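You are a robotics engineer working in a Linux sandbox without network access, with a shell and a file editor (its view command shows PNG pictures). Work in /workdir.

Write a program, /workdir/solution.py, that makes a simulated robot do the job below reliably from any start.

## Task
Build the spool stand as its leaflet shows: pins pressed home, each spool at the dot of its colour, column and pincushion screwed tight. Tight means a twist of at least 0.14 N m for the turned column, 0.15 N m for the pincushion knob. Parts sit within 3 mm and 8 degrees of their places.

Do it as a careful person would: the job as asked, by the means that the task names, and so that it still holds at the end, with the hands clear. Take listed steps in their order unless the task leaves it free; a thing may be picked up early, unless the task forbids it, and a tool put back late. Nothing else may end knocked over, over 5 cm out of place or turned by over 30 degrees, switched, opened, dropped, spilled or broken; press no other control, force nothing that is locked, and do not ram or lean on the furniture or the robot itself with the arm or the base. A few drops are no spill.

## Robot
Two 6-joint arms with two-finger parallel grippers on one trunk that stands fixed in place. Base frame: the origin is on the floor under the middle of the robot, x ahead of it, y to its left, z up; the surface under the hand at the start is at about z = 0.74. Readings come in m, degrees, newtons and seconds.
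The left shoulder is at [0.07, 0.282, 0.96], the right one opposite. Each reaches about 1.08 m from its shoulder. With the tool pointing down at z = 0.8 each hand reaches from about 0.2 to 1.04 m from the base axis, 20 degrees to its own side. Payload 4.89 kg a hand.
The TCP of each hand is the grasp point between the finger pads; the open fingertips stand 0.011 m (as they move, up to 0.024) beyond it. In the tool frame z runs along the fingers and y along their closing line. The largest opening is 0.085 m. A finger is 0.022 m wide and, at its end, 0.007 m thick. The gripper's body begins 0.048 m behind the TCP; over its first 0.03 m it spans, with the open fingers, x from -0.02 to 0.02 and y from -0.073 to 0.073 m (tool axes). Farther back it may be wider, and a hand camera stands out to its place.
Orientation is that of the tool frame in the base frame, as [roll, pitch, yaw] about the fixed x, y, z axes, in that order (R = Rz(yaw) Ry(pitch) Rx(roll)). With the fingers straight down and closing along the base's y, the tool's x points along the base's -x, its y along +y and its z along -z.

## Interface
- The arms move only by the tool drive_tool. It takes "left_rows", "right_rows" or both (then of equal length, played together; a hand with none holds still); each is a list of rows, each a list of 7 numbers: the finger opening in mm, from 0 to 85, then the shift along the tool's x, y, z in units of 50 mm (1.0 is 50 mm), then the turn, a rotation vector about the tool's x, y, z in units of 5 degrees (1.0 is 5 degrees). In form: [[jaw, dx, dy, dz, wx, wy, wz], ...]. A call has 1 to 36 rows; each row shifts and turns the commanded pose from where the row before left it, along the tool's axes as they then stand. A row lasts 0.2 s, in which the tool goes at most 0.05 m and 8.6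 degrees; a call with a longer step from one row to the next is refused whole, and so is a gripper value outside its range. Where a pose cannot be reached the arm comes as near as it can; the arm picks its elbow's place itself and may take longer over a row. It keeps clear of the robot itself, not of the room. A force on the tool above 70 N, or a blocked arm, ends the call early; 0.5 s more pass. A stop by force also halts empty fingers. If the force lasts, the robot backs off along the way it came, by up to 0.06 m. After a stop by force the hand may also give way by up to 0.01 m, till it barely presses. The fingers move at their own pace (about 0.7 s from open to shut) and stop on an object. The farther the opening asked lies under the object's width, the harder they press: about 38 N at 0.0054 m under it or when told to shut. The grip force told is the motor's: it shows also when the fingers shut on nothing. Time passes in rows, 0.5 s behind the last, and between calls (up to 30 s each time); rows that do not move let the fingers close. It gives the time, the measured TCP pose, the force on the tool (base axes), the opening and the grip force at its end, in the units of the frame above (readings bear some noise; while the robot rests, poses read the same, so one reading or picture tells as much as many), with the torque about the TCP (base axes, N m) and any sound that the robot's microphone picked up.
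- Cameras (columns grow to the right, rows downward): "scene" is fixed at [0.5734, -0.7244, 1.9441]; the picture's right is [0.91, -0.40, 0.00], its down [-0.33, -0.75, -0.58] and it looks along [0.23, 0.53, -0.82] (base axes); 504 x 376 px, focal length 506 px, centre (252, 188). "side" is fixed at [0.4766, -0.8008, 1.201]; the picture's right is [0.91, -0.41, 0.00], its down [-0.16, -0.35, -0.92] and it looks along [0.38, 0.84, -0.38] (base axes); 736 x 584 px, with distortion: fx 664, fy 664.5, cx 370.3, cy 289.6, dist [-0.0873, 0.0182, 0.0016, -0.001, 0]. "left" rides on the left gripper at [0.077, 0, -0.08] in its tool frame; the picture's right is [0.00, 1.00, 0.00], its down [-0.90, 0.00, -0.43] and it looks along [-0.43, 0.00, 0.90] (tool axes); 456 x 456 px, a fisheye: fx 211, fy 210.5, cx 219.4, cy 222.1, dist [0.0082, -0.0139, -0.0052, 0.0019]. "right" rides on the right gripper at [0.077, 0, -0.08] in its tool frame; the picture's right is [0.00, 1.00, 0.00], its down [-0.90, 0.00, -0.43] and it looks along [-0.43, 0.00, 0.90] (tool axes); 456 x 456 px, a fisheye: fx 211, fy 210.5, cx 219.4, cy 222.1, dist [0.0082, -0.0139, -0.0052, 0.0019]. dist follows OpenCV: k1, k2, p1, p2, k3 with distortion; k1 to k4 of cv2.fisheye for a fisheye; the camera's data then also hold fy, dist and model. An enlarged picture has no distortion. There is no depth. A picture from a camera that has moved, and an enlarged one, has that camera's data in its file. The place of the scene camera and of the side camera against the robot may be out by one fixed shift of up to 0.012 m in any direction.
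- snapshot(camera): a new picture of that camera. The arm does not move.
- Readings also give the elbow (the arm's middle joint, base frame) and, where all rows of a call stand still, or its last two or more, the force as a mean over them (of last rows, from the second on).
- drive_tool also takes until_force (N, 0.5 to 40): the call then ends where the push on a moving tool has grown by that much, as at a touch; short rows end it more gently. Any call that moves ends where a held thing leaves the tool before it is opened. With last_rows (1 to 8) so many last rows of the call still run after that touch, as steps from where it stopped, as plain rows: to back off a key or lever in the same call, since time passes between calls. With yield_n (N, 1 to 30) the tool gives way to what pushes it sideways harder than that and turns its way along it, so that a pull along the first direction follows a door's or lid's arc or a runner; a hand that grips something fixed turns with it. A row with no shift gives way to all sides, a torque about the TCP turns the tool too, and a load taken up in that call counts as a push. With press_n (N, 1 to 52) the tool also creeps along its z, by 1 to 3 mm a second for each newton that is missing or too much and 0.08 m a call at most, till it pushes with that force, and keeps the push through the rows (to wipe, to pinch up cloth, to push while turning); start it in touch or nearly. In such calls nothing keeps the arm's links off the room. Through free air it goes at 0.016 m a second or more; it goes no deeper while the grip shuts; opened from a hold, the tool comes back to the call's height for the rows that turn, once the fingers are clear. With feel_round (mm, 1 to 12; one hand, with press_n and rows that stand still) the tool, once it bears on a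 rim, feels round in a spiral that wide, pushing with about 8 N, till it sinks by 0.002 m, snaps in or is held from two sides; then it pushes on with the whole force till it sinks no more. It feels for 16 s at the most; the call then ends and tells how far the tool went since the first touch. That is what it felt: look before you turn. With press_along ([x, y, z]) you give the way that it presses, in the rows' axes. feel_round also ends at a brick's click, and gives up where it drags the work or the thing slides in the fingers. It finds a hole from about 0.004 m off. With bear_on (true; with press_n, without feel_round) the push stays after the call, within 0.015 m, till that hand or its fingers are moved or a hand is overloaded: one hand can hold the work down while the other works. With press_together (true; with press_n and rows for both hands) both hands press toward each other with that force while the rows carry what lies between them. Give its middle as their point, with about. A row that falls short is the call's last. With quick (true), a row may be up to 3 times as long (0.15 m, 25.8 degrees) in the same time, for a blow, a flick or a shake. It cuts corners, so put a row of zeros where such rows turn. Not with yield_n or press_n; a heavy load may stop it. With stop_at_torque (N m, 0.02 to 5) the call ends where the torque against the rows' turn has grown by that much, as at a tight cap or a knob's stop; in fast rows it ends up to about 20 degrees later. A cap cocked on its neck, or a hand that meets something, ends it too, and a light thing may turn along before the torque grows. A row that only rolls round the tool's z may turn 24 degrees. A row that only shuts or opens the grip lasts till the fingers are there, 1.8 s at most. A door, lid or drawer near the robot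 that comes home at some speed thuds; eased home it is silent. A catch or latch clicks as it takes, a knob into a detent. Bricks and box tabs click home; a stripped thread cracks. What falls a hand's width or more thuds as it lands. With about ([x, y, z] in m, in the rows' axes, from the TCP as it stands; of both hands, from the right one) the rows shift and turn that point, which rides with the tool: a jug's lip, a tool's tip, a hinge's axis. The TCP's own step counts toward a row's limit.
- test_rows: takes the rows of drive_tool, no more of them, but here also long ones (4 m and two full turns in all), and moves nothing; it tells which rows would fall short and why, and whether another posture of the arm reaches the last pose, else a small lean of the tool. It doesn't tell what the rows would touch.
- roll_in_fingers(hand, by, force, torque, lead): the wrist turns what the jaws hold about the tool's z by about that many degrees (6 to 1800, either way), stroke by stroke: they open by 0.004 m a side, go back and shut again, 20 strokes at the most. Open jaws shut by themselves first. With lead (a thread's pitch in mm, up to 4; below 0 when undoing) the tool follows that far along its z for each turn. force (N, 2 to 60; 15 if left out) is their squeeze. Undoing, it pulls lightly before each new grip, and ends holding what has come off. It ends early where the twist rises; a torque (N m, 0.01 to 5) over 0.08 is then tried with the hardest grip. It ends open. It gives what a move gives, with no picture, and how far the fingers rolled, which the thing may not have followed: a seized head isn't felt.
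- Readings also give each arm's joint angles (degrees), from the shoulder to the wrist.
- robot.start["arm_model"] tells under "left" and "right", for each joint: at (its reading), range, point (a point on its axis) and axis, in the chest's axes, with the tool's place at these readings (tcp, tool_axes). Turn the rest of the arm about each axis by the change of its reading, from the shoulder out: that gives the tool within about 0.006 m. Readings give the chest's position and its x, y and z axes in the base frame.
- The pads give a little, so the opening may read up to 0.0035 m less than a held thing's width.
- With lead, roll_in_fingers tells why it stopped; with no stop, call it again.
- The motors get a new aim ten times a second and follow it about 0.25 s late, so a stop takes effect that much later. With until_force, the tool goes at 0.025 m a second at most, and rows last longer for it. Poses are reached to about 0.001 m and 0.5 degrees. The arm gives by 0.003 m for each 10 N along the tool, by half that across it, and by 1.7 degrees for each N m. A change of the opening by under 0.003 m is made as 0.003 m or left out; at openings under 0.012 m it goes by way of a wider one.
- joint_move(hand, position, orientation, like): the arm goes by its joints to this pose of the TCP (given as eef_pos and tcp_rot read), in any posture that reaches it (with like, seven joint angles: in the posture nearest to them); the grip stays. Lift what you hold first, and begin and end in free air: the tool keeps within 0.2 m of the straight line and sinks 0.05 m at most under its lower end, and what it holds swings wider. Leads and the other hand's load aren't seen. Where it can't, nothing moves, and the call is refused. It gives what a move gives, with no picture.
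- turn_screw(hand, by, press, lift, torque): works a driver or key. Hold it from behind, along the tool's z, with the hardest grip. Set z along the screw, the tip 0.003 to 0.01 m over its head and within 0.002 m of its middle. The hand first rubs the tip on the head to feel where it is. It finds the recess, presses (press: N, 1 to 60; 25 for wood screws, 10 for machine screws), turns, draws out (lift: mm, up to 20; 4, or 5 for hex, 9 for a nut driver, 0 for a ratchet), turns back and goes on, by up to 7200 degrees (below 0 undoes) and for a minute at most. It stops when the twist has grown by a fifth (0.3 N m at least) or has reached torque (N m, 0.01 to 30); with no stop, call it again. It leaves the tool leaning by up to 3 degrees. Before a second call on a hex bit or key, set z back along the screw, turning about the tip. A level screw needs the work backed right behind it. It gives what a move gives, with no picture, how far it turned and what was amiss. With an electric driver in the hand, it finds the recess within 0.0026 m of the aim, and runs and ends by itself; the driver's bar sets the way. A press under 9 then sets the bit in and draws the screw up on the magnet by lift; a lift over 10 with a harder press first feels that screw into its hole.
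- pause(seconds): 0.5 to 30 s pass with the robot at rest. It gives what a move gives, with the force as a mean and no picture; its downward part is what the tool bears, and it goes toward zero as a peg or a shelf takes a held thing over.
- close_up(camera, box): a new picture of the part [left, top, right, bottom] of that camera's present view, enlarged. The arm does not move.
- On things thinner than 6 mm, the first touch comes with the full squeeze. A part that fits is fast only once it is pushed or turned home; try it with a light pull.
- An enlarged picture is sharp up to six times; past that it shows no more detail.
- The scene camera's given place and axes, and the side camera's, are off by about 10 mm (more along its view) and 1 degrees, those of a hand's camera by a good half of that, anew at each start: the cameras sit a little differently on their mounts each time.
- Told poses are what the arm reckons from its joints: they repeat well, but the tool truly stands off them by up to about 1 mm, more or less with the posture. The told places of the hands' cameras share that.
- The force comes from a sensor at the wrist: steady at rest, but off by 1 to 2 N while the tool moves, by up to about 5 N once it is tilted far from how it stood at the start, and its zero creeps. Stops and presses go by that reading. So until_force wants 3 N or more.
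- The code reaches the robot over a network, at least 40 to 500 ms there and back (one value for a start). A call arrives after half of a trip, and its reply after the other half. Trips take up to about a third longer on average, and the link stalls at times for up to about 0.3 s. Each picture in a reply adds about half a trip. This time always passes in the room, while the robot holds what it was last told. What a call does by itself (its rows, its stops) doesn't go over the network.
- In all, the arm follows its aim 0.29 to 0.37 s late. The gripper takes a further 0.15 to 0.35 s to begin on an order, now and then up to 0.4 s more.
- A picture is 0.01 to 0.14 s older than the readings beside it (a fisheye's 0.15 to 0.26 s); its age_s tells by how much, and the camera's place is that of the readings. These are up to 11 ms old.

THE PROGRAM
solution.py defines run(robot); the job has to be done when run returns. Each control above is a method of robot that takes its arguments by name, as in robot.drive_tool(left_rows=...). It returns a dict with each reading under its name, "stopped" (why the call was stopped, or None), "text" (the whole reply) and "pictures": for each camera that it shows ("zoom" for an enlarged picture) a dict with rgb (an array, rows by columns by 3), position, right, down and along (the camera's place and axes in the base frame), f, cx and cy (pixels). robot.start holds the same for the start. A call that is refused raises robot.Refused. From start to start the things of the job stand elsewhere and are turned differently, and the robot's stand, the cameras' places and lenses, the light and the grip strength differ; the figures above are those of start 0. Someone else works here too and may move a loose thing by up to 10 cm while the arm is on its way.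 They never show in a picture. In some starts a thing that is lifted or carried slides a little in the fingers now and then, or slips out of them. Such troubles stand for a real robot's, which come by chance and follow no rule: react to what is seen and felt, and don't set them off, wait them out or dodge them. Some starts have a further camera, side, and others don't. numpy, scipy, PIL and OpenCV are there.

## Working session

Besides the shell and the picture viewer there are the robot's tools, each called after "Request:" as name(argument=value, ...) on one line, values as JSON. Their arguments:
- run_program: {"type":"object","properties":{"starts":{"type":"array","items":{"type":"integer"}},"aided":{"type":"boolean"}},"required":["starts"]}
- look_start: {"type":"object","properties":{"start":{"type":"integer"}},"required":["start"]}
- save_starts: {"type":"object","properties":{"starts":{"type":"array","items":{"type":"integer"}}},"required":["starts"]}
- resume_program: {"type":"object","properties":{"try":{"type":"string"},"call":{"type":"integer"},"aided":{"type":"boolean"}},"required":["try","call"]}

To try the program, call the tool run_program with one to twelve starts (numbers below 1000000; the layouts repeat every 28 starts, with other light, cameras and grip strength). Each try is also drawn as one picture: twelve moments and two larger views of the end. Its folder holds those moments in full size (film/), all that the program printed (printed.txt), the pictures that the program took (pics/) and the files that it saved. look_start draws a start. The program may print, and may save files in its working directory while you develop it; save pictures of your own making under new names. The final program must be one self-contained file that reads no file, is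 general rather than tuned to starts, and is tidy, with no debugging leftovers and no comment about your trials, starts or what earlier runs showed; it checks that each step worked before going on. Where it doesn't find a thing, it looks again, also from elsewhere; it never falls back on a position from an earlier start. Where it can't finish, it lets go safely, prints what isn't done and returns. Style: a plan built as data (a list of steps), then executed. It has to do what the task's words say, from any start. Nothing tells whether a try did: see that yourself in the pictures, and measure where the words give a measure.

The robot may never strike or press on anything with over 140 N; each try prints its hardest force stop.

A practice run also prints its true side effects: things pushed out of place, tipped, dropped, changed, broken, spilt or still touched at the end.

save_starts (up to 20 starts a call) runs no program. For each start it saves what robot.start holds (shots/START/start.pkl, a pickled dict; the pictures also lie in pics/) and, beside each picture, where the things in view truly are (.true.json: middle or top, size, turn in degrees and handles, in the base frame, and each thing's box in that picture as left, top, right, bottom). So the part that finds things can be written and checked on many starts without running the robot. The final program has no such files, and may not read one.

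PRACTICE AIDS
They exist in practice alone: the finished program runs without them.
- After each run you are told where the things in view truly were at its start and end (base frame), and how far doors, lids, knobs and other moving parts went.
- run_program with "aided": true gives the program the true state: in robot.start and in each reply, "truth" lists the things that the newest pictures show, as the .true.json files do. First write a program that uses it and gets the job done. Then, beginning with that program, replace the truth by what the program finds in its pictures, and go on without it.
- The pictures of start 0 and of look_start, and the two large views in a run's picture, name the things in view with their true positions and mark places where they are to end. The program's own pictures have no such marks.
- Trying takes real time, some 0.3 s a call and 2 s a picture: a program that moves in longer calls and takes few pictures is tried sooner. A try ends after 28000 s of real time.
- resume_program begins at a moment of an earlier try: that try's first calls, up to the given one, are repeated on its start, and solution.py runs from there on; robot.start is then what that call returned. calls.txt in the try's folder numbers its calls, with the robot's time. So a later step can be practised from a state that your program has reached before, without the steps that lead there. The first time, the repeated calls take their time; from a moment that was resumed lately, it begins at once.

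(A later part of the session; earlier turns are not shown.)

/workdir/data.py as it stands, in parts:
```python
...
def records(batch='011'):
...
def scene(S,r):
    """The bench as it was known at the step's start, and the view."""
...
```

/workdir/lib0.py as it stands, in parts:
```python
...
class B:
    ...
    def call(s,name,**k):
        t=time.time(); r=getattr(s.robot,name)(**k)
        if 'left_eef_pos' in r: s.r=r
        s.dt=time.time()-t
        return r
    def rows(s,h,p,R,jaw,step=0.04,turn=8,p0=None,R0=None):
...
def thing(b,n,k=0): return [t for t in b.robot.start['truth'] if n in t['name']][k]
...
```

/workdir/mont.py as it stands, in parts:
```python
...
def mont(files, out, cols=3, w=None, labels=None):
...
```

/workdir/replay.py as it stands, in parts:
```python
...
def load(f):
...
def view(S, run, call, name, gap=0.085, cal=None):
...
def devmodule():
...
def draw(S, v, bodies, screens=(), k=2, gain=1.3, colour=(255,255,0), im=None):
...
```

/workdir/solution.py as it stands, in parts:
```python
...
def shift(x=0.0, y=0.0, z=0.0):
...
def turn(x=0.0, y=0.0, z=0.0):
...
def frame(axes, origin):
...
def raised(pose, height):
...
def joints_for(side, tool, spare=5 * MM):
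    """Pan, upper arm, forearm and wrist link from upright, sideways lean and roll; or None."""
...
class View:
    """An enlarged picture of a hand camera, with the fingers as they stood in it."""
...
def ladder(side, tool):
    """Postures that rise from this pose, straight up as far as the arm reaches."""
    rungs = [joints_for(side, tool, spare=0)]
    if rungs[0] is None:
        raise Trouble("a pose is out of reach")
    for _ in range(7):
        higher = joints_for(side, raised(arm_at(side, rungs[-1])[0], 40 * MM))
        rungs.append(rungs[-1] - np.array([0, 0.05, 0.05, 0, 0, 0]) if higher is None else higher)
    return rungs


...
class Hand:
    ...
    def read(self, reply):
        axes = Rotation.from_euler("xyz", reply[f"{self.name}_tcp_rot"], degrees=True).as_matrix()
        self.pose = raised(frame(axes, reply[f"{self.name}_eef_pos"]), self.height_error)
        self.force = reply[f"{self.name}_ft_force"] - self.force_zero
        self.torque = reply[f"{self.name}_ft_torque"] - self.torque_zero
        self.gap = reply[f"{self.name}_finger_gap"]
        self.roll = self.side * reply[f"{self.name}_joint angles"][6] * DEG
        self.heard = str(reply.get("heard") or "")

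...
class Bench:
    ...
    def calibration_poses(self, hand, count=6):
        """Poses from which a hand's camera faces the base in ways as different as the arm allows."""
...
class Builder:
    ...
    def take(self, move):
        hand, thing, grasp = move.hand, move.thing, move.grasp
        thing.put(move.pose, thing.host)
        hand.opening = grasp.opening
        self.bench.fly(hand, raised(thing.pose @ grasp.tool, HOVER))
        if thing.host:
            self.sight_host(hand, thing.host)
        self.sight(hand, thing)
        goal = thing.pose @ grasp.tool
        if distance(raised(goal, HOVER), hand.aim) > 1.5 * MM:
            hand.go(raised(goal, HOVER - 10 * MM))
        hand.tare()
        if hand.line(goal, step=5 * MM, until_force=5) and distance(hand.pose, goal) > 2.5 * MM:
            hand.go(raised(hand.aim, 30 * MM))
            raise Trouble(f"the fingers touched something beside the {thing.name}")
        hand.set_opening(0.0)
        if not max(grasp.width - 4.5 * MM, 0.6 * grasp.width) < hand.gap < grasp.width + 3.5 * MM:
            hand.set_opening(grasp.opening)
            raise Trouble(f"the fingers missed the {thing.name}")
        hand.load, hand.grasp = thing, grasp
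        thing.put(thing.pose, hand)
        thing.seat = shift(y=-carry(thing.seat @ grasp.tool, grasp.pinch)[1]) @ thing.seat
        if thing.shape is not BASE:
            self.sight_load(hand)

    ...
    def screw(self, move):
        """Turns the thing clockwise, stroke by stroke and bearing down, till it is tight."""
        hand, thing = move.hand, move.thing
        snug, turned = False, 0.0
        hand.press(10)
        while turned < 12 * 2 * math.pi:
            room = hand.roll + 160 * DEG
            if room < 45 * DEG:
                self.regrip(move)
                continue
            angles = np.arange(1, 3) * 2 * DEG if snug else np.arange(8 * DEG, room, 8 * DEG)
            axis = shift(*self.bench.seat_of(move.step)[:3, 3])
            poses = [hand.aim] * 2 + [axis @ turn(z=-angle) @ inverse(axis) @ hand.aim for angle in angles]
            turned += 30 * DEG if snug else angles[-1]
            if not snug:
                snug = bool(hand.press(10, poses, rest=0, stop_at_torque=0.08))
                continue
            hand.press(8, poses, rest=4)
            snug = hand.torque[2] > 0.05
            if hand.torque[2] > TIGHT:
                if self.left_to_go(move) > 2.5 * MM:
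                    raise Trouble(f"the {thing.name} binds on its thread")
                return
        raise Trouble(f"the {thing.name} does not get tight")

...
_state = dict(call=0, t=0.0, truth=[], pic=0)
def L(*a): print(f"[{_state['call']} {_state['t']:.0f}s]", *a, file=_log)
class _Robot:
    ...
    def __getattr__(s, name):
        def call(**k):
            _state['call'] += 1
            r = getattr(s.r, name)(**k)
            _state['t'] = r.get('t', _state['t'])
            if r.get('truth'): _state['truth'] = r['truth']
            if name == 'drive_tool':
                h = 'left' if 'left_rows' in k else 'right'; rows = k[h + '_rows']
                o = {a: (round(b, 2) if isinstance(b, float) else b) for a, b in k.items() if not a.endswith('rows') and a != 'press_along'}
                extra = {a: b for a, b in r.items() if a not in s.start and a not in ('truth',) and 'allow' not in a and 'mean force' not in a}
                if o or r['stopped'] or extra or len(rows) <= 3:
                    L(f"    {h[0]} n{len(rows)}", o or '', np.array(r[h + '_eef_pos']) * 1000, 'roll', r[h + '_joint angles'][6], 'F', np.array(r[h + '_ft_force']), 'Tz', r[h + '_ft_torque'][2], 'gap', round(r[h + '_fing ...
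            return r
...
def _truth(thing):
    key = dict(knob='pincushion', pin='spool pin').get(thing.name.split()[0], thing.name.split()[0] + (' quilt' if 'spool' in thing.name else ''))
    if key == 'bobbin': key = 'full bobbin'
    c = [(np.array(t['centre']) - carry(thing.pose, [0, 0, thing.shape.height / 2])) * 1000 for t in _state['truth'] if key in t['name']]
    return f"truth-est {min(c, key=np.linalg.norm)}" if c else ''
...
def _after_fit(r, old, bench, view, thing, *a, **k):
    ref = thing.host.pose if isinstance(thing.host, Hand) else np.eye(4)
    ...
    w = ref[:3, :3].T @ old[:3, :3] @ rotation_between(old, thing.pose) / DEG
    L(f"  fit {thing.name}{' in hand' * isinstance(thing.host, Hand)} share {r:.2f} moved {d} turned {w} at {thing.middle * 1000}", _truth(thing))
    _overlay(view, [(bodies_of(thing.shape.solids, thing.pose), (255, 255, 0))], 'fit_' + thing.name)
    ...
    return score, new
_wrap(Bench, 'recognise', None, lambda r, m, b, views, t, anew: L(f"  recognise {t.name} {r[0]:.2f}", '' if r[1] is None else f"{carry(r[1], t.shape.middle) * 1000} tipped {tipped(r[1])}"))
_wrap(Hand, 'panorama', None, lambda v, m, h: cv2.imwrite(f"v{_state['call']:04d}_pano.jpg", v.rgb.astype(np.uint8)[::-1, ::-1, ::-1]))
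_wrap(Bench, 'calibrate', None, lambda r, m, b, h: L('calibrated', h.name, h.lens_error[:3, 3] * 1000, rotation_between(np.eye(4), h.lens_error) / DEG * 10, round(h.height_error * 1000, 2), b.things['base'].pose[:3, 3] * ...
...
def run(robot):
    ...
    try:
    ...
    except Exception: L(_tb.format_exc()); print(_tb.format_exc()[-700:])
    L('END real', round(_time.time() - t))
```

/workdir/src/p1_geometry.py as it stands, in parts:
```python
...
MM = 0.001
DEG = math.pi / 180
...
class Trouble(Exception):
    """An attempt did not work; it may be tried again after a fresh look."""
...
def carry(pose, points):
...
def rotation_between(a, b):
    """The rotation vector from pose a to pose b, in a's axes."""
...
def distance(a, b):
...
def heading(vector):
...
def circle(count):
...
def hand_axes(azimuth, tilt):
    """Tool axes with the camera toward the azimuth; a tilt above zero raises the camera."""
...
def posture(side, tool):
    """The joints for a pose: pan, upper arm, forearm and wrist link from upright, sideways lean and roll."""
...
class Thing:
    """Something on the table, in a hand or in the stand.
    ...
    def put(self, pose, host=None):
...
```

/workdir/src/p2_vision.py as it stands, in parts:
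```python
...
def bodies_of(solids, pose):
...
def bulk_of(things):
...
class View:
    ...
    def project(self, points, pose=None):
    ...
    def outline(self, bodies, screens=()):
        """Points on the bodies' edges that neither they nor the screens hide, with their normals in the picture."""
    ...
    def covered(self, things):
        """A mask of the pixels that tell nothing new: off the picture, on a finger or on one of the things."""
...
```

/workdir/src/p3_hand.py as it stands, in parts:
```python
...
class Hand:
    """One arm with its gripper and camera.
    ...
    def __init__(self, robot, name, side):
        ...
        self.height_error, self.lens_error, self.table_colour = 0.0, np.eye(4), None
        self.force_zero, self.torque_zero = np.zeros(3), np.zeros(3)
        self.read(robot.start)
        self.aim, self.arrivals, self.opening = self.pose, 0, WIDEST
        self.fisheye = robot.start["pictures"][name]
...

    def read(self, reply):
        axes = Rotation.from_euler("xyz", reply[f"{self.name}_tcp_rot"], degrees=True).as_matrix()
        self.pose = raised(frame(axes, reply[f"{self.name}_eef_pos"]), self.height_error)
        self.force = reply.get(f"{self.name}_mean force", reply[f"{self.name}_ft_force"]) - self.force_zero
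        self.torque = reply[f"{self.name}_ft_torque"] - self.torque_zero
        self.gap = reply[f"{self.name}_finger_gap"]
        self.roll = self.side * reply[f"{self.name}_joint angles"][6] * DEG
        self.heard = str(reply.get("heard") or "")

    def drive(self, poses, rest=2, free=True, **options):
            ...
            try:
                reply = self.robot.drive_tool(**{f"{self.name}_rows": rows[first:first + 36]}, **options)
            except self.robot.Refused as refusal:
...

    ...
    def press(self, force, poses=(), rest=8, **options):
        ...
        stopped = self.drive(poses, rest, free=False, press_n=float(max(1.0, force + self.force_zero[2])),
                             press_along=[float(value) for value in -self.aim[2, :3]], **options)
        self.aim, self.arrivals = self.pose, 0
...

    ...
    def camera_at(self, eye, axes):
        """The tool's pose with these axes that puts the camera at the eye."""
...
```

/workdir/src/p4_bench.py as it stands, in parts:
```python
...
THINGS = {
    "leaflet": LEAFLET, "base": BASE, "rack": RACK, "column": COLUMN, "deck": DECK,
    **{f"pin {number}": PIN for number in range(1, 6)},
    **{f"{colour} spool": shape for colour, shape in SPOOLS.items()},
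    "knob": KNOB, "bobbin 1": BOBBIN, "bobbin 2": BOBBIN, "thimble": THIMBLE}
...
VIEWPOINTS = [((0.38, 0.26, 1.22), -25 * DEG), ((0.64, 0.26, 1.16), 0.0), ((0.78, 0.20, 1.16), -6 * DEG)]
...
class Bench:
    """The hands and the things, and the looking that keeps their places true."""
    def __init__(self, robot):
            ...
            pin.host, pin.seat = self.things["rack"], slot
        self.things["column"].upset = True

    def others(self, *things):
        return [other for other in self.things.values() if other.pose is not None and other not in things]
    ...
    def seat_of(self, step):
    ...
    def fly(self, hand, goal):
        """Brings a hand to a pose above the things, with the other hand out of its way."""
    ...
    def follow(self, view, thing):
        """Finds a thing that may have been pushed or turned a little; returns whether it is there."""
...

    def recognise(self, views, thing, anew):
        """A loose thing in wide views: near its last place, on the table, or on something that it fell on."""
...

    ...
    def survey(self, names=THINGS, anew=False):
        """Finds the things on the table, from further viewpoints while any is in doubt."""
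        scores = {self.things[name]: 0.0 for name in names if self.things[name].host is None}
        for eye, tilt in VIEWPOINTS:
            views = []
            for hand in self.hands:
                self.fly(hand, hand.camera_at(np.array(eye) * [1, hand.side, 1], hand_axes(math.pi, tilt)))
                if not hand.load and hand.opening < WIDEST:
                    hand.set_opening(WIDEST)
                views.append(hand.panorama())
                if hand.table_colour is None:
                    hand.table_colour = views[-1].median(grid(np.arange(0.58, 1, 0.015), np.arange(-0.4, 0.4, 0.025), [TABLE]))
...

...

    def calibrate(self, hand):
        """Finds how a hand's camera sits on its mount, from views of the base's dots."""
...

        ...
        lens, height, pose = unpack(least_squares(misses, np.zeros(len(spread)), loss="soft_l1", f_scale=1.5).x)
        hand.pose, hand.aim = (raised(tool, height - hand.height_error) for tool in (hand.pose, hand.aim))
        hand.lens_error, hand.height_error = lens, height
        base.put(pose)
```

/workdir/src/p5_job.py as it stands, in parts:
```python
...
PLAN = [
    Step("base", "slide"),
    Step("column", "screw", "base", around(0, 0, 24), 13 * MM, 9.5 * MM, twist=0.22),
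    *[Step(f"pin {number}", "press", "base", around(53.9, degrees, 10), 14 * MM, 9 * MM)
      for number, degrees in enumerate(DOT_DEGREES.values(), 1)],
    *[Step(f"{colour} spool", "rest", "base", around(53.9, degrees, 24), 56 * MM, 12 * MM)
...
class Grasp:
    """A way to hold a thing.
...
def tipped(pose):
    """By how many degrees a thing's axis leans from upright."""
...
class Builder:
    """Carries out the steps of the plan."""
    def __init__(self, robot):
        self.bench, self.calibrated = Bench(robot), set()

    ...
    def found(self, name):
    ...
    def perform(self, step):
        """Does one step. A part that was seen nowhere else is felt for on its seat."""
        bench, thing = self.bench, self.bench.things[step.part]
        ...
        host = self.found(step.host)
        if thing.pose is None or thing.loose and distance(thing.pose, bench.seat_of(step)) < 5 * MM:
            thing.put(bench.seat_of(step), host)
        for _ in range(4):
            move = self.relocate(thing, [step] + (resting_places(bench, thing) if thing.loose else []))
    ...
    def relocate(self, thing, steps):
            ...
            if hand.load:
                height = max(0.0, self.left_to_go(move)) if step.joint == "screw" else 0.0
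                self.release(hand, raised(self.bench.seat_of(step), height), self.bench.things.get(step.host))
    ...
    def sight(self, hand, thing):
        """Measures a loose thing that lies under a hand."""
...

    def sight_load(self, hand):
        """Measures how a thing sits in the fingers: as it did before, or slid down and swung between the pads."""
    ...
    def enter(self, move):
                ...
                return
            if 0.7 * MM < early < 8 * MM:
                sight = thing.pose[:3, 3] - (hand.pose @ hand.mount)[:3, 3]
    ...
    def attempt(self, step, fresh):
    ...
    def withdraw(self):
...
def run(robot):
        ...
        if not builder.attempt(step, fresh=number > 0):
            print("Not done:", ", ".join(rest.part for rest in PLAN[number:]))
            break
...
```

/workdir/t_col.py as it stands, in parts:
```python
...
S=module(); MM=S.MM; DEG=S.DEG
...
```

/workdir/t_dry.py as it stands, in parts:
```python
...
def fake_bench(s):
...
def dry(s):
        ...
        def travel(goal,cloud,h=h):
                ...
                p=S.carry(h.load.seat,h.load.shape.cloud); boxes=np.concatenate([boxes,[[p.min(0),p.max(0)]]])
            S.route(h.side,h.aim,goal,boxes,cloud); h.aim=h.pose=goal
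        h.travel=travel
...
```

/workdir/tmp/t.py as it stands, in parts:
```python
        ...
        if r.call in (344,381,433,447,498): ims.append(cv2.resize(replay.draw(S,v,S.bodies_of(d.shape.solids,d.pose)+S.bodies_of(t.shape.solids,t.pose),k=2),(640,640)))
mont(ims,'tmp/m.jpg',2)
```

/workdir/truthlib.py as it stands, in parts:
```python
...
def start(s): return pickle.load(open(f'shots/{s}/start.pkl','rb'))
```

```bash
cd /workdir; python - <<'EOF'
s=open('src/p5_job.py').read()
s=s.replace('''        """Does one step. A part that was seen nowhere else is felt for on its seat."""''','''        """Does one step. A part that got lost and was seen nowhere else is felt for on its seat."""''')
s=s.replace('''        if thing.pose is None or thing.loose and distance(thing.pose, bench.seat_of(step)) < 5 * MM:
            thing.put(bench.seat_of(step), host)
''','''        if (thing.pose is None and thing.upset
                or self.found(step.part).loose and distance(thing.pose, bench.seat_of(step)) < 5 * MM):
            thing.put(bench.seat_of(step), host)
''')
s=s.replace("0.7 * MM < early < 8 * MM","0.7 * MM < early < 10 * MM")
open('src/p5_job.py','w').write(s)
s=open('src/p4_bench.py').read()
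s=s.replace('''        self.things["column"].upset = True
''','''        self.things["column"].upset = True
        self.detours = itertools.cycle(25 * MM * circle(7)[[3, 0, 4, 1, 5, 2, 6]])
''')
s=s.replace('''        for eye, tilt in VIEWPOINTS:
            views = []
            for hand in self.hands:
                self.fly(hand, hand.camera_at(np.array(eye) * [1, hand.side, 1], hand_axes(math.pi, tilt)))
''','''        detour = next(self.detours)
        for eye, tilt in VIEWPOINTS:
            views = []
            for hand in self.hands:
                self.fly(hand, hand.camera_at((eye + detour) * [1, hand.side, 1], hand_axes(math.pi, tilt)))
''')
s=s.replace('''        """Finds the things on the table, from further viewpoints while any is in doubt."""''','''        """Finds the things on the table, from further viewpoints while any is in doubt, and never twice alike."""''')
open('src/p4_bench.py','w').write(s)
EOF
cat > src/devlog.py <<'EOF'


# ---------------------------------------------------------------- development logging (not in the final program)
import time as _time, traceback as _tb, pickle as _pickle
np.set_printoptions(precision=1, suppress=True, linewidth=250)
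_log = open("log.txt", "w", buffering=1)
_state = dict(call=0, t=0.0, truth=[], pic=0, builder=None)
def L(*a): print(f"[{_state['call']} {_state['t']:.0f}s]", *a, file=_log)
class _Robot:
    def __init__(s, r): s.r, s.start, s.Refused = r, r.start, r.Refused
    def __getattr__(s, name):
        def call(**k):
            _state['call'] += 1
            r = getattr(s.r, name)(**k)
            _state['t'] = r.get('t', _state['t'])
            if r.get('truth'): _state['truth'] = r['truth']
            if name == 'drive_tool':
                h = 'left' if 'left_rows' in k else 'right'; rows = k[h + '_rows']
                o = {a: (round(b, 2) if isinstance(b, float) else b) for a, b in k.items() if not a.endswith('rows') and a != 'press_along'}
                extra = {a: b for a, b in r.items() if a not in s.start and a not in ('truth',) and 'allow' not in a and 'mean force' not in a}
                if o or r['stopped'] or extra or len(rows) <= 6:
                    L(f"    {h[0]} n{len(rows)}", o or '', np.array(r[h + '_eef_pos']) * 1000, 'roll', r[h + '_joint angles'][6], 'F', np.array(r.get(h + '_mean force', r[h + '_ft_force'])), 'Tz', r[h + '_ft_torque'][2], 'gap', round(r[h + '_finger_gap'] * 1000, 1), 'gf', r[h + '_grip_force'], (r['stopped'] or '')[:130], extra or '')
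            return r
        return call
def _overlay(view, thing, pose, name, others=()):
    k = 2 if view.size.max() < 700 else 1
    im = cv2.resize(view.rgb.astype(np.uint8)[:, :, ::-1], None, fx=k, fy=k, interpolation=cv2.INTER_CUBIC)
    p, _ = view.outline(bodies_of(thing.shape.solids, pose), [*view.fingers, *bulk_of(others)])
    for q in view.project(p):
        x, y = np.round((q + .5) * k - .5).astype(int)
        if 0 <= y < im.shape[0] and 0 <= x < im.shape[1]: im[y:y + k, x:x + k] = (255, 255, 0)
    cv2.imwrite(f"v{_state['call']:04d}_{name}_{thing.name.replace(' ', '')}.jpg", im, [cv2.IMWRITE_JPEG_QUALITY, 88])
def _truth(thing, pose=None):
    pose = thing.pose if pose is None else pose
    key = dict(knob='pincushion', pin='spool pin', bobbin='full bobbin').get(thing.name.split()[0], thing.name.split()[0] + (' quilt' if 'spool' in thing.name else ''))
    c = [((np.array(t['centre']) - carry(pose, [0, 0, thing.shape.height / 2])) * 1000, t) for t in _state['truth'] if key in t['name']]
    if not c: return ''
    d, t = min(c, key=lambda e: np.linalg.norm(e[0]))
    return f"truth-est {d}" + (f" yaw {t['yaw']} est {heading(pose[:, 0]) / DEG:.1f}" if thing.shape.keyed else '') + (f" tilt {t['tilt']}" if t['tilt'] else '')
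def _wrap(owner, name, before=None, after=None):
    f = getattr(owner, name); static = isinstance(vars(owner)[name], staticmethod)
    def g(*a, **k):
        memo = before(*a, **k) if before else None
        r = f(*a, **k)
        if after: after(r, memo, *a, **k)
        return r
    setattr(owner, name, staticmethod(g) if static else g)
_refine = refine
def refine(*a, **k):
    r = _refine(*a, **k); _state['share'] = r[1]
    return r
def _moved(thing, old):
    ref = thing.host.pose if isinstance(thing.host, Hand) else np.eye(4)
    d = ref[:3, :3].T @ (thing.middle - carry(old, thing.shape.middle)) * 1000
    w = ref[:3, :3].T @ old[:3, :3] @ rotation_between(old, thing.pose) / DEG
    return f"moved {d} turned {w} at {thing.middle * 1000}"
def _after_fit(r, old, bench, view, thing, *a, **k):
    held = isinstance(thing.host, Hand)
    L(f"  fit {thing.name}{' in hand' * held} share {_state['share']:.2f}", _moved(thing, _state['held'] if held else old), _truth(thing))
    _overlay(view, thing, thing.pose, 'fit', bench.others(thing))
_wrap(Bench, 'fit', lambda b, v, t, *a, **k: t.pose, _after_fit)
_wrap(Builder, 'sight_load', lambda b, h: _state.update(held=h.load.pose))
_settle = settle
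def settle(view, covered, thing, pose, reach, others):
    score, new = _settle(view, covered, thing, pose, reach, others)
    if view.size.max() < 700:
        L(f"  settle {thing.name} score {score:.2f} moved {(new - pose)[:3, 3] * 1000} at {carry(new, thing.shape.middle) * 1000}", _truth(thing, new))
        _overlay(view, thing, new, 'set')
    return score, new
_wrap(Bench, 'recognise', None, lambda r, m, b, views, t, anew: L(f"  recognise {t.name} {r[0]:.2f}", '' if r[1] is None else f"{carry(r[1], t.shape.middle) * 1000} tipped {tipped(r[1])} {_truth(t, r[1])}"))
_wrap(Hand, 'panorama', None, lambda v, m, h: cv2.imwrite(f"v{_state['call']:04d}_pano.jpg", v.rgb.astype(np.uint8)[::-1, ::-1, ::-1]))
_wrap(Bench, 'calibrate', None, lambda r, m, b, h: L('calibrated', h.name, h.lens_error[:3, 3] * 1000, rotation_between(np.eye(4), h.lens_error) / DEG * 10, round(h.height_error * 1000, 2), b.things['base'].pose[:3, 3] * 1000))
_HAND = ('height_error', 'lens_error', 'table_colour', 'force_zero', 'torque_zero', 'aim', 'pose', 'opening', 'gap', 'roll', 'mount', 'parked', 'force', 'torque', 'heard', 'arrivals')
def _dump(b, fresh, prefix='s', ahead=0):
    st = dict(step=_state.get('step', 0), fresh=fresh, things={n: (t.host and t.host.name, t.seat, t.fast, t.upset) for n, t in b.bench.things.items()},
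              hands={h.name: dict({k: getattr(h, k) for k in _HAND}, load=h.load and h.load.name, grasp=h.grasp and dict(vars(h.grasp)),
                                  fisheye=dict(f=h.fisheye['f'], cx=h.fisheye['cx'], cy=h.fisheye['cy'], rgb=range(456))) for h in b.bench.hands})
    _pickle.dump(dict(st, looker=_state.get('looker')), open(f"{prefix}{_state['call'] + ahead:04d}.pkl", 'wb'))
_wrap(Hand, 'look', lambda h, *a: (_state.update(looker=h.name), _dump(_state['builder'], True, 'p', 1)))
_wrap(Hand, 'panorama', lambda h: (_state.update(looker=h.name), _dump(_state['builder'], True, 'p', 6)))
def _restore(robot, st):
    b = Builder.__new__(Builder); bench = b.bench = Bench.__new__(Bench); bench.hands = []
    bench.things = {name: Thing(name, shape) for name, shape in THINGS.items()}
    bench.detours = itertools.cycle(25 * MM * circle(7)[[4, 1, 5, 2, 6, 3, 0]])
    for name, side in (('left', 1), ('right', -1)):
        h = Hand.__new__(Hand); vars(h).update(st['hands'][name], robot=robot, name=name, side=side)
        h.load, h.grasp = h.load and bench.things[h.load], h.grasp and Grasp(**h.grasp); bench.hands.append(h)
    hosts = dict(bench.things, left=bench.hands[0], right=bench.hands[1])
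    for n, (host, seat, fast, *upset) in st['things'].items():
        t = bench.things[n]; t.host, t.seat, t.fast, t.upset = host and hosts[host], seat, fast, any(upset)
    b.calibrated = set(bench.hands)
    return b
_wrap(Builder, 'attempt', lambda b, step, fresh: _state.update(builder=b, step=[s is step for s in PLAN].index(True)))
_wrap(Builder, 'perform', lambda b, s: (L('STEP', s.part), _dump(b, True)))
_wrap(Builder, 'prepare', lambda b: (L('PREPARE'), _dump(b, False)))
_wrap(Builder, 'take', lambda b, m: L(' take', m.thing.name, m.hand.name, 'slant', m.grasp.slant, 'for', m.step.joint, b.bench.seat_of(m.step)[:3, 3] * 1000))
_wrap(Builder, 'release', lambda b, h, pose, host: L(' release', h.load.name, 'at', pose[:3, 3] * 1000))
_wrap(Builder, 'caught', None, lambda r, m, h: L('   caught', r, h.force))
def _left(r, m, b, mv):
    if _state.get('left') != _state['call']: L('      left', round(r * 1000, 1))
    _state['left'] = _state['call']
_wrap(Builder, 'left_to_go', None, _left)
_init = Trouble.__init__
def _trouble(s, *a): L('TROUBLE', *a); _init(s, *a)
Trouble.__init__ = _trouble
_DROPS = {}
_drive = Hand.drive
def _drive_dropping(hand, poses, *a, **k):
    poses = list(poses)
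    if hand.load and hand.load.name in _DROPS and len(poses) > 6 and not a and not k:
        n = int(len(poses) * _DROPS.pop(hand.load.name)); L('INJECTED DROP', hand.load.name)
        _drive(hand, poses[:n], rest=0); hand.opening = hand.gap + 15 * MM; _drive(hand, poses[n:n + 1], rest=3); hand.opening = 0.0
        return _drive(hand, [], rest=1)
    return _drive(hand, poses, *a, **k)
Hand.drive = _drive_dropping
_run, _RESUME, _INJECT = run, None, 0
def run(robot):
    t = _time.time()
    if _INJECT:
        rng = np.random.default_rng(int(abs(robot.start['left_eef_pos'][1]) * 1e4))
        pool = [s.part for s in PLAN[1:]]
        for name in rng.choice(pool, _INJECT, replace=False): _DROPS[str(name)] = rng.uniform(0.15, 0.9)
        L('will drop', _DROPS)
    try:
        if _RESUME:
            st = _pickle.loads(__import__('base64').b64decode(_RESUME[1])); _state['call'] = _RESUME[0]
            b = _restore(_Robot(robot), st)
            for k, step in list(enumerate(PLAN))[st['step']:_RESUME[2]]:
                if not b.attempt(step, fresh=st['fresh'] or k > st['step']): print('Not done', step.part); break
            b.withdraw()
        else: _run(_Robot(robot))
    except Exception: L(_tb.format_exc()); print(_tb.format_exc()[-700:])
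    L('END real', round(_time.time() - t), 'cpu', round(_time.process_time()))
EOF
cat > build.sh <<'EOF'
#!/bin/bash
# build.sh [final] | build.sh resume RUN CALL [last step] | build.sh drop N
cd /workdir
cat src/p1_geometry.py src/p2_vision.py src/p3_hand.py src/p4_bench.py src/p5_job.py > solution.py
[ "$1" = final ] || cat src/devlog.py >> solution.py
[ "$1" = resume ] && echo "_RESUME = ($3, '$(base64 -w0 runs/$2/s$(printf %04d $3).pkl)', ${4:-99})" >> solution.py
[ "$1" = drop ] && echo "_INJECT = $2" >> solution.py
python -m py_compile solution.py && wc -l solution.py
EOF
./build.sh; cat dev.py | head -30; cat t_col.py | head -30; python -m pyflakes --version
```

```text
1810 solution.py
import pickle, glob, sys, time, types, json, importlib, os
import numpy as np, cv2, math
from mont import mont
np.set_printoptions(precision=4, suppress=True, linewidth=170)
def module(parts=('p1_geometry','p2_vision','p3_hand','p4_bench','p5_job')):
    src=''.join(open(f'src/{p}.py').read() for p in parts)
    m=types.ModuleType('S'); sys.modules['S']=m; exec(compile(src,'all.py','exec'),m.__dict__); open('all.py','w').write(src); return m
def surveys(S):
    for f in sorted(glob.glob('runs/*/survey.pkl')):
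        out,truth,mounts=pickle.load(open(f,'rb'))
        hands={n:types.SimpleNamespace(name=n,height_error=0.0,lens_error=np.eye(4)) for n in('left','right')}
        tiles={'left':[],'right':[]}
        for name,tool,gap,told,f_,centre,rgb in out:
            h=hands[name]; h.pose=tool; h.gap=gap; h.mount=S.inverse(tool)@told
            tiles[name].append((h,dict(rgb=rgb,f=f_,cx=centre[0]+.5,cy=centre[1]+.5,position=told[:3,3],right=told[:3,0],down=told[:3,1],along=told[:3,2])))
        s=int(f.split('/')[1].split('start')[1])
        yield s,tiles
from dev import *
import truthlib
S=module(); MM=S.MM; DEG=S.DEG
def true_things(s):
    out=[]; pins=[]
    for t in truthlib.truth(s%28):
        n=t['name']; c=np.array(t['centre']); yaw=t['yaw']*DEG
        P=S.shift(c[0],c[1],0.74)
        if 'base' in n: out.append(('base',S.BASE,P@S.turn(z=yaw-math.pi/2)))
        elif 'deck' in n: out.append(('deck',S.DECK,P@S.turn(z=yaw-math.pi/2)))
        elif 'quilting' in n: out.append((n.split()[0],S.SPOOLS[n.split()[0]],P))
        elif 'thimble' in n: out.append(('thimble',S.THIMBLE,P))
        elif 'bobbin' in n: out.append(('bobbin',S.BOBBIN,P))
        elif 'knob' in n: out.append(('knob',S.KNOB,P))
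        elif 'column' in n: out.append(('column',S.COLUMN,P if t['tilt']<45 else S.shift(c[0],c[1],0.7556)@S.turn(z=yaw)@S.turn(y=math.pi/2)@S.shift(z=-0.076)))
        elif 'pin' in n: pins.append(c); py=yaw
    pins=sorted(pins,key=lambda c:-c[1]); R=S.shift(pins[2][0],pins[2][1],0.74)@S.turn(z=py)
    out.append(('rack',S.RACK,R))
    for k in range(-2,3): out.append(('pin',S.PIN,R@S.shift(0,0.04*k,0.006)))
    return out
def overlay(v,things,k=1):
    im=cv2.resize(v.rgb.astype(np.uint8)[:,:,::-1],None,fx=k,fy=k,interpolation=cv2.INTER_CUBIC)
    allb=[b for n,sh,P in things for b in S.bodies_of(sh.solids,P)]
    for n,sh,P in things:
        p,_=v.outline(S.bodies_of(sh.solids,P)); p=p[v.unhidden(p,allb+v.fingers)]
        for q in v.project(p):
            x,y=np.round((q+.5)*k-.5).astype(int)
            if 0<=y<im.shape[0] and 0<=x<im.shape[1]: im[y,x]=(255,255,0)
    return im
def calibrate_on_truth(v,things):
python3.13: No module named pyflakes
```

```bash
cd /workdir; cat > t_mock.py <<'EOF'
"""Runs the whole dev build against a kinematic mock with blank pictures."""
import os, sys, types, time, pickle, math, numpy as np
import t_dry, truthlib
from scipy.spatial.transform import Rotation
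os.makedirs('tmp/mock',exist_ok=True)
src=open('solution.py').read(); here=os.getcwd()
def make(s, fails=0):
    fb=t_dry.fake_bench(s); st=truthlib.start(s%28)
    os.chdir('tmp/mock'); S=types.ModuleType('M'); sys.modules['M']=S; exec(compile(src,here+'/solution.py','exec'),S.__dict__)
    class R:
        class Refused(Exception): pass
        start=st; t=0.0; longest=0; turned=0; fails=0
        def __init__(r):
            r.pose={n:S.frame(Rotation.from_euler('xyz',st[n+'_tcp_rot'],degrees=True).as_matrix(),st[n+'_eef_pos']) for n in('left','right')}
            r.gap={'left':.085,'right':.085}; r.fails=fails
        def reply(r,**k):
            d=dict(t=r.t,stopped=None)
            for n,side in(('left',1),('right',-1)):
                P=r.pose[n]; d[n+'_eef_pos']=list(P[:3,3]); d[n+'_tcp_rot']=list(Rotation.from_matrix(P[:3,:3]).as_euler('xyz',degrees=True))
                d[n+'_ft_force']=[0,0,0]; d[n+'_ft_torque']=[0,0,k.get('tz',0)]; d[n+'_finger_gap']=r.gap[n]; d[n+'_grip_force']=0
                d[n+'_joint angles']=[0]*6+[side*S.posture(side,P)[5]/S.DEG]
            return dict(d,**k)
        def drive_tool(r,**k):
            n='left' if 'left_rows' in k else 'right'; rows=np.array(k[n+'_rows']); side=1 if n=='left' else -1
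            assert 1<=len(rows)<=36; mv=S._state.get('move'); out={}
            for row in rows:
                assert np.linalg.norm(row[1:4])<=1.0001, row
                assert np.linalg.norm(row[4:])*5<=(24 if np.abs(row[1:6]).max()<1e-3 else 8.6), row
                r.pose[n]=r.pose[n]@S.shift(*row[1:4]*.05)@S.turn(*row[4:]*5*S.DEG); r.t+=.2
                if S.joints_for(side,r.pose[n],0) is None: print('   out of reach',n,r.pose[n][:3,3],S.posture(side,r.pose[n])/S.DEG)
            r.t+=1; r.gap[n]=rows[-1,0]/1000 or mv.grasp.width
            if k.get('until_force')==4:
                stop={'press':.005,'screw':.005}.get(mv.step.joint,0)
                if r.fails and mv.step.host: r.fails-=1; stop=mv.step.lead_in+.002
                r.pose[n]=S.raised(r.pose[n],.006+stop); out['stopped']='force'; r.turned=0
            if 'stop_at_torque' in k:
                r.turned+=1
                if r.turned>3: out['stopped']='torque'; r.tz=.08
            if 7.5<k.get('press_n',0)<8.5: r.tz+=.04; out['tz']=r.tz
            if k.get('press_n',0)>15: out['heard']='snap'
            return r.reply(**out)
        def close_up(r,camera,box):
            assert box[2]>box[0] and box[3]>box[1], box
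            return dict(pictures=dict(zoom=dict(rgb=np.full((456,456,3),128,np.uint8),f=600.,cx=228,cy=228)))
    S._wrap(S.Builder,'take',lambda b,m:S._state.update(move=m)); S._wrap(S.Builder,'enter',lambda b,m:S._state.update(move=m))
    fit=S.Bench.fit; S.Bench.fit=lambda *a,**k:(fit(*a,**k),True)[1]
    settle=S.settle; S.settle=lambda v,c,t,p,*a:(settle(v,c,t,p,*a),(1.0,p))[1]
    def recognise(b,views,thing,anew): return 1.0,(thing.pose if thing.pose is not None else fb.bench.things[thing.name].pose)
    def rec(b,views,thing,anew):
        sc,p=recognise(b,views,thing,anew); return (sc,p) if p is not None else (0.0,None)
    S.Bench.recognise=rec
    S.View.median=lambda *a:np.array([170.,160,135])
    def calibrate(b,h):
        for tool in b.calibration_poses(h): b.fly(h,tool)
    S.Bench.calibrate=calibrate
    r=R(); t=time.time(); S.run(r); print(s,'sim',round(r.t),'real',round(time.time()-t),flush=True); os.chdir(here)
for a in sys.argv[1:]: make(int(a.split(':')[0]),int((a+':0').split(':')[1]))
EOF
sed -i 's/S.route(h.side,h.aim,goal,boxes,cloud)/S.route(h.side,h.aim,goal,boxes,cloud,bool(h.load))/' t_dry.py
OMP_NUM_THREADS=1 timeout 550 python t_mock.py 0:5; tail -5 tmp/mock/log.txt
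```

```text
column: the column does not go in
The spool stand is built.
0 sim 1231 real 112
[609 1222s]  release thimble at [701.1  17.  887.8]
[610 1223s]     r n1  [701.2  13.9 916.9] roll -71.29410240486929 F [0 0 0] Tz 0 gap 32.2 gf 0  
[612 1225s]   fit deck share 0.00 moved [0. 0. 0.] turned [0. 0. 0.] at [700.   60.  892.9] 
[613 1225s]   fit thimble share 0.00 moved [0. 0. 0.] turned [0. 0. 0.] at [701.1  17.  899. ] 
[614 1231s] END real 112 cpu 113
```

```bash
cd /workdir; OMP_NUM_THREADS=1 timeout 500 python t_dry.py 0 1 2 3 4 5 6 7 8 9 10 11 12 13 > tmp/dry_a.txt 2>&1 & cd /workdir; OMP_NUM_THREADS=1 timeout 500 python t_dry.py 14 15 16 17 18 19 20 21 22 23 24 25 26 27 > tmp/dry_b.txt 2>&1; wait; cat tmp/dry_a.txt tmp/dry_b.txt | cut -c1-330
```

```text
0 36s knoR->(0.64,-0.12) slideL0(0.70,0.06) colL->(0.64,-0.24 lying) colL30/-60->(0.61,-0.24) colL pinL-15/-15 pinL-15/-15 pinL-15/-15 pinL-15/-15 pinL-15/-15 redR-15/-15 yelR greR bluR-30/-30 pinR-15/-15 decL-15/-15 knoL bobR bobR-15/-15 thiR-15/-15
1 42s slideR0(0.73,-0.03) colL-50/45->(0.64,0.12) colL pinL-15/-15 pinL-15/-15 pinL-15/-15 pinL pinL-15/-15 redR-15/-15 yelR-15/-15 greR-15/-15 bluR-15/-15 pinR decL knoR bobR-15/-15 bobR15/15 thiR-15/-15
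2 43s slideR0(0.74,0.00) colL-30/60->(0.61,-0.12) colL pinL-15/-15 pinL-15/-15 pinL-15/-15 pinL-15/-15 pinL-15/-15 redR-15/-15 yelR greR-15/-15 bluR-15/-15 pinR-15/-15 decL-15/-15 knoR-15/-15->(0.61,-0.12) knoR bobR bobR-15/-15 thiR15/15
3 46s yelR->(0.61,-0.18) slideR0(0.70,-0.06) colL38/-60->(0.76,0.18) colL pinL-15/-15 pinL-15/-15 pinR-15/-15 pinR-15/-15 pinR-15/-15 redR-15/-15 yelR-15/-15 greR-15/-15 bluR-15/-15 pinR-15/-15 decL knoL bobR-30/-30 bobR-15/-15 thiR-15/-15
4 41s colR45/-45->(0.61,0.12) colR pinL-15/-15 pinL-15/-15 pinL-15/-15 pinL-15/-15 pinL-15/-15 redR-15/-15 yelR-15/-15 greR-15/-15 bluR-15/-15 pinR-15/-15 decL-15/-15 knoR-15/-15->(0.61,0.15) knoR bobR15/15 bobR-15/-15 thiR-15/-15
5 35s colR30/-60->(0.61,-0.12) colR pinL-15/-15 pinL-15/-15 pinL pinL-15/-15 pinL-15/-15 redL-15/-15 yelL-15/-15 greR bluR pinR-15/-15 decL-30/-30 knoR bobR-15/-15 bobR thiR-15/-15
6 48s yelR->(0.61,0.15) slideR15(0.74,0.00) colL-30/60->(0.61,-0.09) colL pinL-15/-15 pinL-15/-15 pinL pinL-15/-15 pinL-15/-15 redR-15/-15 yelR-15/-15 greR-15/-15 bluR pinR-15/-15 decL knoR bobR15/15 bobR thiR-15/-15
7 50s colL->(0.64,0.18 lying) colL-45/45->(0.61,0.15) colL pinL pinL-15/-15 pinL-15/-15 pinL-15/-15 pinL-15/-15 redR-15/-15 yelR greR-15/-15 bluR-15/-15 pinR-15/-15 decL-15/-15 knoL-30/-30->(0.61,0.15) knoL bobL-15/-15 bobL-15/-15 thiR15/15
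8 38s colL-30/60->(0.64,-0.12) colL pinL-15/-15 pinL-15/-15 pinL-15/-15 pinL-15/-15 pinL-15/-15 redR-15/-15 yelR-15/-15 greR-15/-15 bluR-15/-15 pinR-15/-15 decL knoR bobR-15/-15 bobR thiR-15/-15
9 46s slideR0(0.70,0.06) colL-45/45->(0.61,0.21) colL pinL-15/-15 pinL-15/-15 pinL-15/-15 pinL-15/-15 pinL-15/-15 redR-15/-15->(0.61,0.21) redL-15/-15 yelL-15/-15 greR-15/-15 bluR-15/-15 pinR-15/-15 decL knoL bobR-15/-15 bobR-15/-15 thiR
10 44s colL15/15->(0.64,0.15 lying) colL-45/45->(0.61,0.15) colL pinL pinL-15/-15 pinL-15/-15 pinL-15/-15 pinR-15/-15 redR yelR-15/-15 greR-15/-15 bluR-15/-15 pinR-15/-15 decL knoR-30/-30->(0.61,-0.15) knoR bobR-30/-30 bobR-15/-15 thiR-30/-30->(0.64,0.12) thiR
14 37s slideR0(0.72,0.03) colL-45/45->(0.61,0.15) colL pinL-15/-15 pinL-15/-15 pinL-15/-15 pinL-15/-15 pinL-15/-15 redR-15/-15 yelR-15/-15 greR-15/-15 bluR-15/-15 pinR decL knoL bobR-30/-30 bobR thiR-15/-15
15 37s slideR0(0.70,0.06) colL38/-60->(0.61,-0.15) colL pinL-15/-15 pinL-15/-15 pinL-15/-15 pinL-15/-15 pinL-15/-15 redR-15/-15 yelR-15/-15 greR-15/-15 bluL-30/-30 pinL-15/-15 decL-15/-15 knoL bobL-15/-15 bobR-15/-15->(0.64,-0.12) bobR thiR-15/-15
16 53s slideL0(0.74,0.00) colL-30/60->(0.61,0.15) colL pinL-15/-15 pinL-15/-15 pinL pinL-15/-15 pinL-15/-15 redR-15/-15 yelR-15/-15 greR-15/-15 bluR-15/-15->(0.61,0.12) bluR pinR-15/-15 decL-45/-45->(0.61,0.18) decL knoR bobR-15/-15 bobR thiR-15/-15
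17 56s slideR0(0.74,0.00) colL-30/-30->(0.64,-0.15 lying) colL-30/60->(0.61,-0.15) colL pinL-15/-15 pinL-15/-15 pinL-15/-15 pinL-15/-15 pinL redR-15/-15 yelR-15/-15 greR-15/-15 bluR-15/-15 pinR decL knoR bobR-15/-15 bobR thiR
18 41s colL-30/60->(0.61,-0.09) colL pinL-15/-15 pinL-15/-15 pinL-15/-15 pinL-15/-15 pinL-15/-15 redR yelR-15/-15 greR-15/-15 bluR-30/-30 pinR-15/-15 decL-15/-15 knoR bobR-15/-15 bobR-15/-15 thiR
19 52s slideR0(0.64,0.13) colL30/-60->(0.61,-0.18) colL pinL-15/-15 pinL-15/-15 pinL-15/-15 pinL-15/-15 pinL-15/-15 redR-15/-15 yelR-15/-15 greR-15/-15 bluR pinR-15/-15 decL knoR-15/-15->(0.70,-0.06) knoR bobL-15/-15 bobR thiR-15/-15
20 43s slideL0(0.64,0.13) colL pinL-15/-15 pinL-15/-15 pinL-15/-15 pinL-15/-15 pinL-15/-15 redL-15/-15 yelL-15/-15 greL-15/-15 bluL-15/-15 pinR-15/-15 decL-15/-15 knoL bobL-15/-15 bobL-15/-15 thiR
21 65s yelR->(0.61,-0.12) slideL0(0.74,0.00) colL->(0.79,0.15 lying) colL-30/60->(0.61,0.12) colL pinL-15/-15 pinL-15/-15 pinL pinL-15/-15 pinL-15/-15 redL-15/-15 yelL-15/-15 greR-15/-15 bluR pinR-15/-15 decL knoL-15/-15->(0.61,-0.12) knoL bobR15/15 bobR thiR-15/-15
22 60s slideR0(0.74,0.00) colL32/30->(0.64,0.18 lying) colL-45/45->(0.61,0.15) colL pinL-15/-15 pinL pinL-15/-15 pinL-15/-15 pinL-15/-15 redR-15/-15 yelR greR bluR-15/-15 pinR-15/-15 decL knoL-30/-30->(0.61,0.12) knoL bobR-15/-15->(0.61,-0.15) bobR bobR-15/-15 thiR-15/-15
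23 49s yelR->(0.61,0.15) slideR15(0.73,0.01) colL50/45->(0.64,0.24 lying) colL-45/45->(0.61,-0.12) colL pinL-15/-15 pinL-15/-15 pinL pinL-15/-15 pinL-15/-15 redR-15/-15 yelR-15/-15 greR bluR pinR-30/-30 decL-45/-45->(0.61,0.18) decL knoR bobR15/15 bobR thiR-15/-15
```

```bash
cd /workdir; cat > t_v3.py <<'EOF'
from data import *
S=replay.devmodule(); MM=S.MM
mode=sys.argv[1]; R=records()
ref=S.refine; last={}
def refine(*a,**k):
    r=ref(*a,**k); last['share']=r[1]; return r
S.refine=refine
if mode=='follow':
    rs=[r for r in R if r.kind=='fit' and r.name in('base','rack')][::5]
    out=[]
    for r in rs:
        try: bench,h,v=scene(S,r)
        except Exception as e: continue
        t=bench.things[r.name]
        if t.pose is None or np.linalg.norm(t.middle-r.at)>.006: continue
        t0=time.time(); ok=bench.follow(v,t); d=(t.middle-r.at)/MM
        out.append((last['share'],np.linalg.norm(d[:2]),time.time()-t0))
        if not ok or last['share']<.6 or np.linalg.norm(d[:2])>1: print(r.start,r.call,r.name,ok,round(last['share'],2),'old',r.score,d.round(1),flush=True)
    print(len(out),np.percentile(out,[5,50,95],axis=0))
if mode=='sight':
    for r in [r for r in R if r.kind=='hover' and not r.name.startswith('pin ') and r.name!='base' and r.truth is not None and (r.name[:3] in('bob','thi','kno','dec') or r.call%4==0)]:
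        bench,h,v=scene(S,r); t=bench.things[r.name]
        if t.pose is None or np.linalg.norm(t.middle-r.at)>.015: continue
        b=S.Builder.__new__(S.Builder); b.bench=bench; h.look=lambda *a:v
        sc,_=S.settle(v,v.covered([]),t,t.pose,14*MM,bench.others(t))
        try: b.sight(h,t); msg=((t.middle-r.at)/MM).round(1)
        except S.Trouble as e: msg=e
        print(r.start,r.call,r.name,round(sc,2),round(last['share'],2),'old',r.score,msg,flush=True)
EOF
(OMP_NUM_THREADS=1 timeout 300 python t_v3.py follow > tmp/a.txt 2>&1 &  OMP_NUM_THREADS=1 timeout 300 python t_v3.py sight > tmp/b.txt 2>&1; wait); cat tmp/a.txt tmp/b.txt
```

```text
200 433 base True 0.96 old 0.9 [ 0.6 -0.8  0.1]
205 187 base True 0.7 old 0.99 [ 0.4 -1.3 -0.1]
205 257 rack True 0.67 old 0.66 [ 0.  -1.3 -0.1]
205 297 base True 0.76 old 0.77 [ 0.9 -2.3 -0.3]
205 427 base True 0.64 old 0.71 [-0.1 -1.  -0.1]
206 145 base True 0.61 old 0.9 [ 0.  -1.   0.4]
206 273 rack True 0.7 old 0.67 [ 0.6 -2.2 -0.6]
206 330 rack True 0.65 old 0.67 [ 0.3 -1.9 -0.4]
208 453 base True 0.77 old 0.77 [ 1.1 -0.7  0. ]
209 171 base True 0.75 old 0.99 [-0.7 -0.7  0.2]
66 [[0.6461 0.091  0.3276]
 [0.8045 0.4649 0.5668]
 [0.9591 1.3806 0.6447]]
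200 60 column 0.59 0.49 old 0.63 [-0.2 -0.6  0.1]
200 240 red spool 0.77 0.92 old 0.83 [0.3 0.1 0.1]
200 292 blue spool 0.77 0.93 old 0.83 [0.4 0.3 0.3]
200 328 deck 0.7 0.84 old 0.71 [-0.1  0.1  0.4]
200 348 knob 0.68 0.94 old 0.8 [0.1 0.3 0.4]
200 484 knob 0.65 0.95 old 0.68 [ 0.4 -0.   0.3]
200 498 bobbin 1 0.62 0.91 old 0.0 [ 0.2 -0.2  0.1]
200 533 bobbin 1 0.64 0.94 old 0.0 [ 0.3 -0.5  0.1]
200 568 bobbin 1 0.63 0.89 old 0.0 [ 0.2 -0.6  0.1]
200 619 bobbin 1 0.63 0.91 old 0.0 [ 0.9 -0.4  0.2]
200 654 bobbin 1 0.64 0.89 old 0.0 [ 0.4 -0.7  0. ]
200 689 bobbin 1 0.61 0.92 old 0.0 [ 0.1 -0.8  0.1]
202 60 yellow spool 0.76 0.92 old 0.77 [ 0.1  0.5 -0. ]
204 364 pink spool 0.77 0.91 old 0.81 [ 0.   0.2 -0. ]
204 382 deck 0.68 0.87 old 0.7 [ 0.   0.3 -0.2]
204 400 knob 0.64 0.9 old 0.68 [-0.2  0.1  0.3]
205 376 green spool 0.79 0.93 old 0.86 [-0.5  0.2 -0.1]
205 412 pink spool 0.8 0.91 old 0.84 [-0.2  0.4 -0.3]
205 431 deck 0.66 0.82 old 0.69 [1.6 0.3 0.2]
205 449 knob 0.61 0.91 old 0.0 [0.7 0.6 0. ]
205 468 knob 0.68 0.9 old 0.71 [-0.1  0.5  0.1]
207 60 yellow spool 0.69 0.87 old 0.8 [ 0.1 -0.3  0.1]
208 296 yellow spool 0.76 0.94 old 0.74 [-0.5 -0.4 -0. ]
208 436 deck 0.7 0.83 old 0.73 [ 0.  -0.2 -0.2]
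208 456 knob 0.6 0.88 old 0.6 [ 1.9 -1.1  0.1]
208 526 knob 0.64 0.87 old 0.65 [ 2.2 -2.   0.5]
208 583 knob 0.28 0.34 old 0.44 the knob is not where it was
209 76 knob 0.68 0.9 old 0.69 [2.3 2.  0. ]
209 100 column 0.61 0.42 old 0.72 the column lies otherwise than it seemed to
209 364 blue spool 0.76 0.92 old 0.83 [-0.   0.3  0. ]
209 400 deck 0.74 0.87 old 0.77 [-0.2 -0.  -0.3]
209 420 knob 0.65 0.92 old 0.63 [-0.3 -0.1  0. ]
209 492 knob 0.67 0.92 old 0.62 [-0.4 -0.   0.2]
211 280 red spool 0.74 0.93 old 0.82 [0.4 0.1 0.1]
211 332 blue spool 0.73 0.92 old 0.8 [ 0.1  0.2 -0.1]
211 368 deck 0.7 0.85 old 0.72 [-0.2 -0.6  0.3]
211 387 knob 0.48 0.56 old 0.61 [0.1 0.1 0.8]
211 428 knob 0.65 0.9 old 0.0 [-11.    6.3   0.3]
211 446 knob 0.7 0.93 old 0.0 [ 0.4 -0.   0.3]
211 465 knob 0.69 0.95 old 0.0 [0.4 0.1 0.5]
211 484 knob 0.7 0.92 old 0.0 [0.1 0.3 0.4]
211 503 knob 0.7 0.92 old 0.0 [0.2 0.1 0.2]
```

```bash
cd /workdir; cat > t_v3b.py <<'EOF'
from data import *
S=replay.devmodule(); MM=S.MM; R=records(); ims=[]
ref=S.refine; last={}
def refine(*a,**k):
    r=ref(*a,**k); last['share']=r[1]; return r
S.refine=refine
for st,c in ((205,187),(206,145),(209,171),(205,297),(206,273),(205,427)):
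    r=[r for r in R if r.start==st and r.call==c][0]; bench,h,v=scene(S,r); t=bench.things[r.name]; p0=t.pose
    bench.follow(v,t); s1=last['share']; p1=t.pose
    ims.append(cv2.resize(replay.draw(S,v,S.bodies_of(t.shape.solids,t.pose),S.bulk_of(bench.others(t))),(600,600),interpolation=cv2.INTER_AREA))
    t.put(p0); bench.fit(v,t,S.ON_TABLE*.5,4*MM); print(st,c,round(s1,2),round(last['share'],2),(S.carry(p1,t.shape.middle)-t.middle)/MM,(t.middle-r.at)/MM,r.moved/MM, S.heading(p1[:,0])/S.DEG-S.heading(t.pose[:,0])/S.DEG)
mont(ims,'tmp/m.jpg',3)
EOF
OMP_NUM_THREADS=1 python t_v3b.py
```

```text
205 187 0.7 0.7 [ 0.0033 -0.0039 -0.0038] [ 0.3971 -1.3378 -0.0887] [ 0.  -0.1  0.2] -0.004498148340339014
206 145 0.61 0.6 [-0.0076 -0.0108 -0.004 ] [ 0.0211 -1.0052  0.4192] [-0.1  0.  -0. ] 0.003814554681127902
209 171 0.75 0.76 [-0.0024  0.0047  0.0012] [-0.7455 -0.691   0.1759] [ 0.  -0.2  0.1] 0.003942881671633813
205 297 0.76 0.77 [ 0.0245 -0.018   0.0217] [ 0.9129 -2.2411 -0.2915] [-0.   0.3  0.1] -0.01582566394696272
206 273 0.7 0.7 [ 0.0055  0.0117 -0.0015] [ 0.6355 -2.2543 -0.5735] [-4.5 -1.9 -0. ] 0.010154084169474942
205 427 0.64 0.65 [ 0.0219 -0.0041 -0.0045] [-0.1393 -1.0036 -0.1072] [-0.1 -0.1 -0. ] -0.015573532513464272
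```

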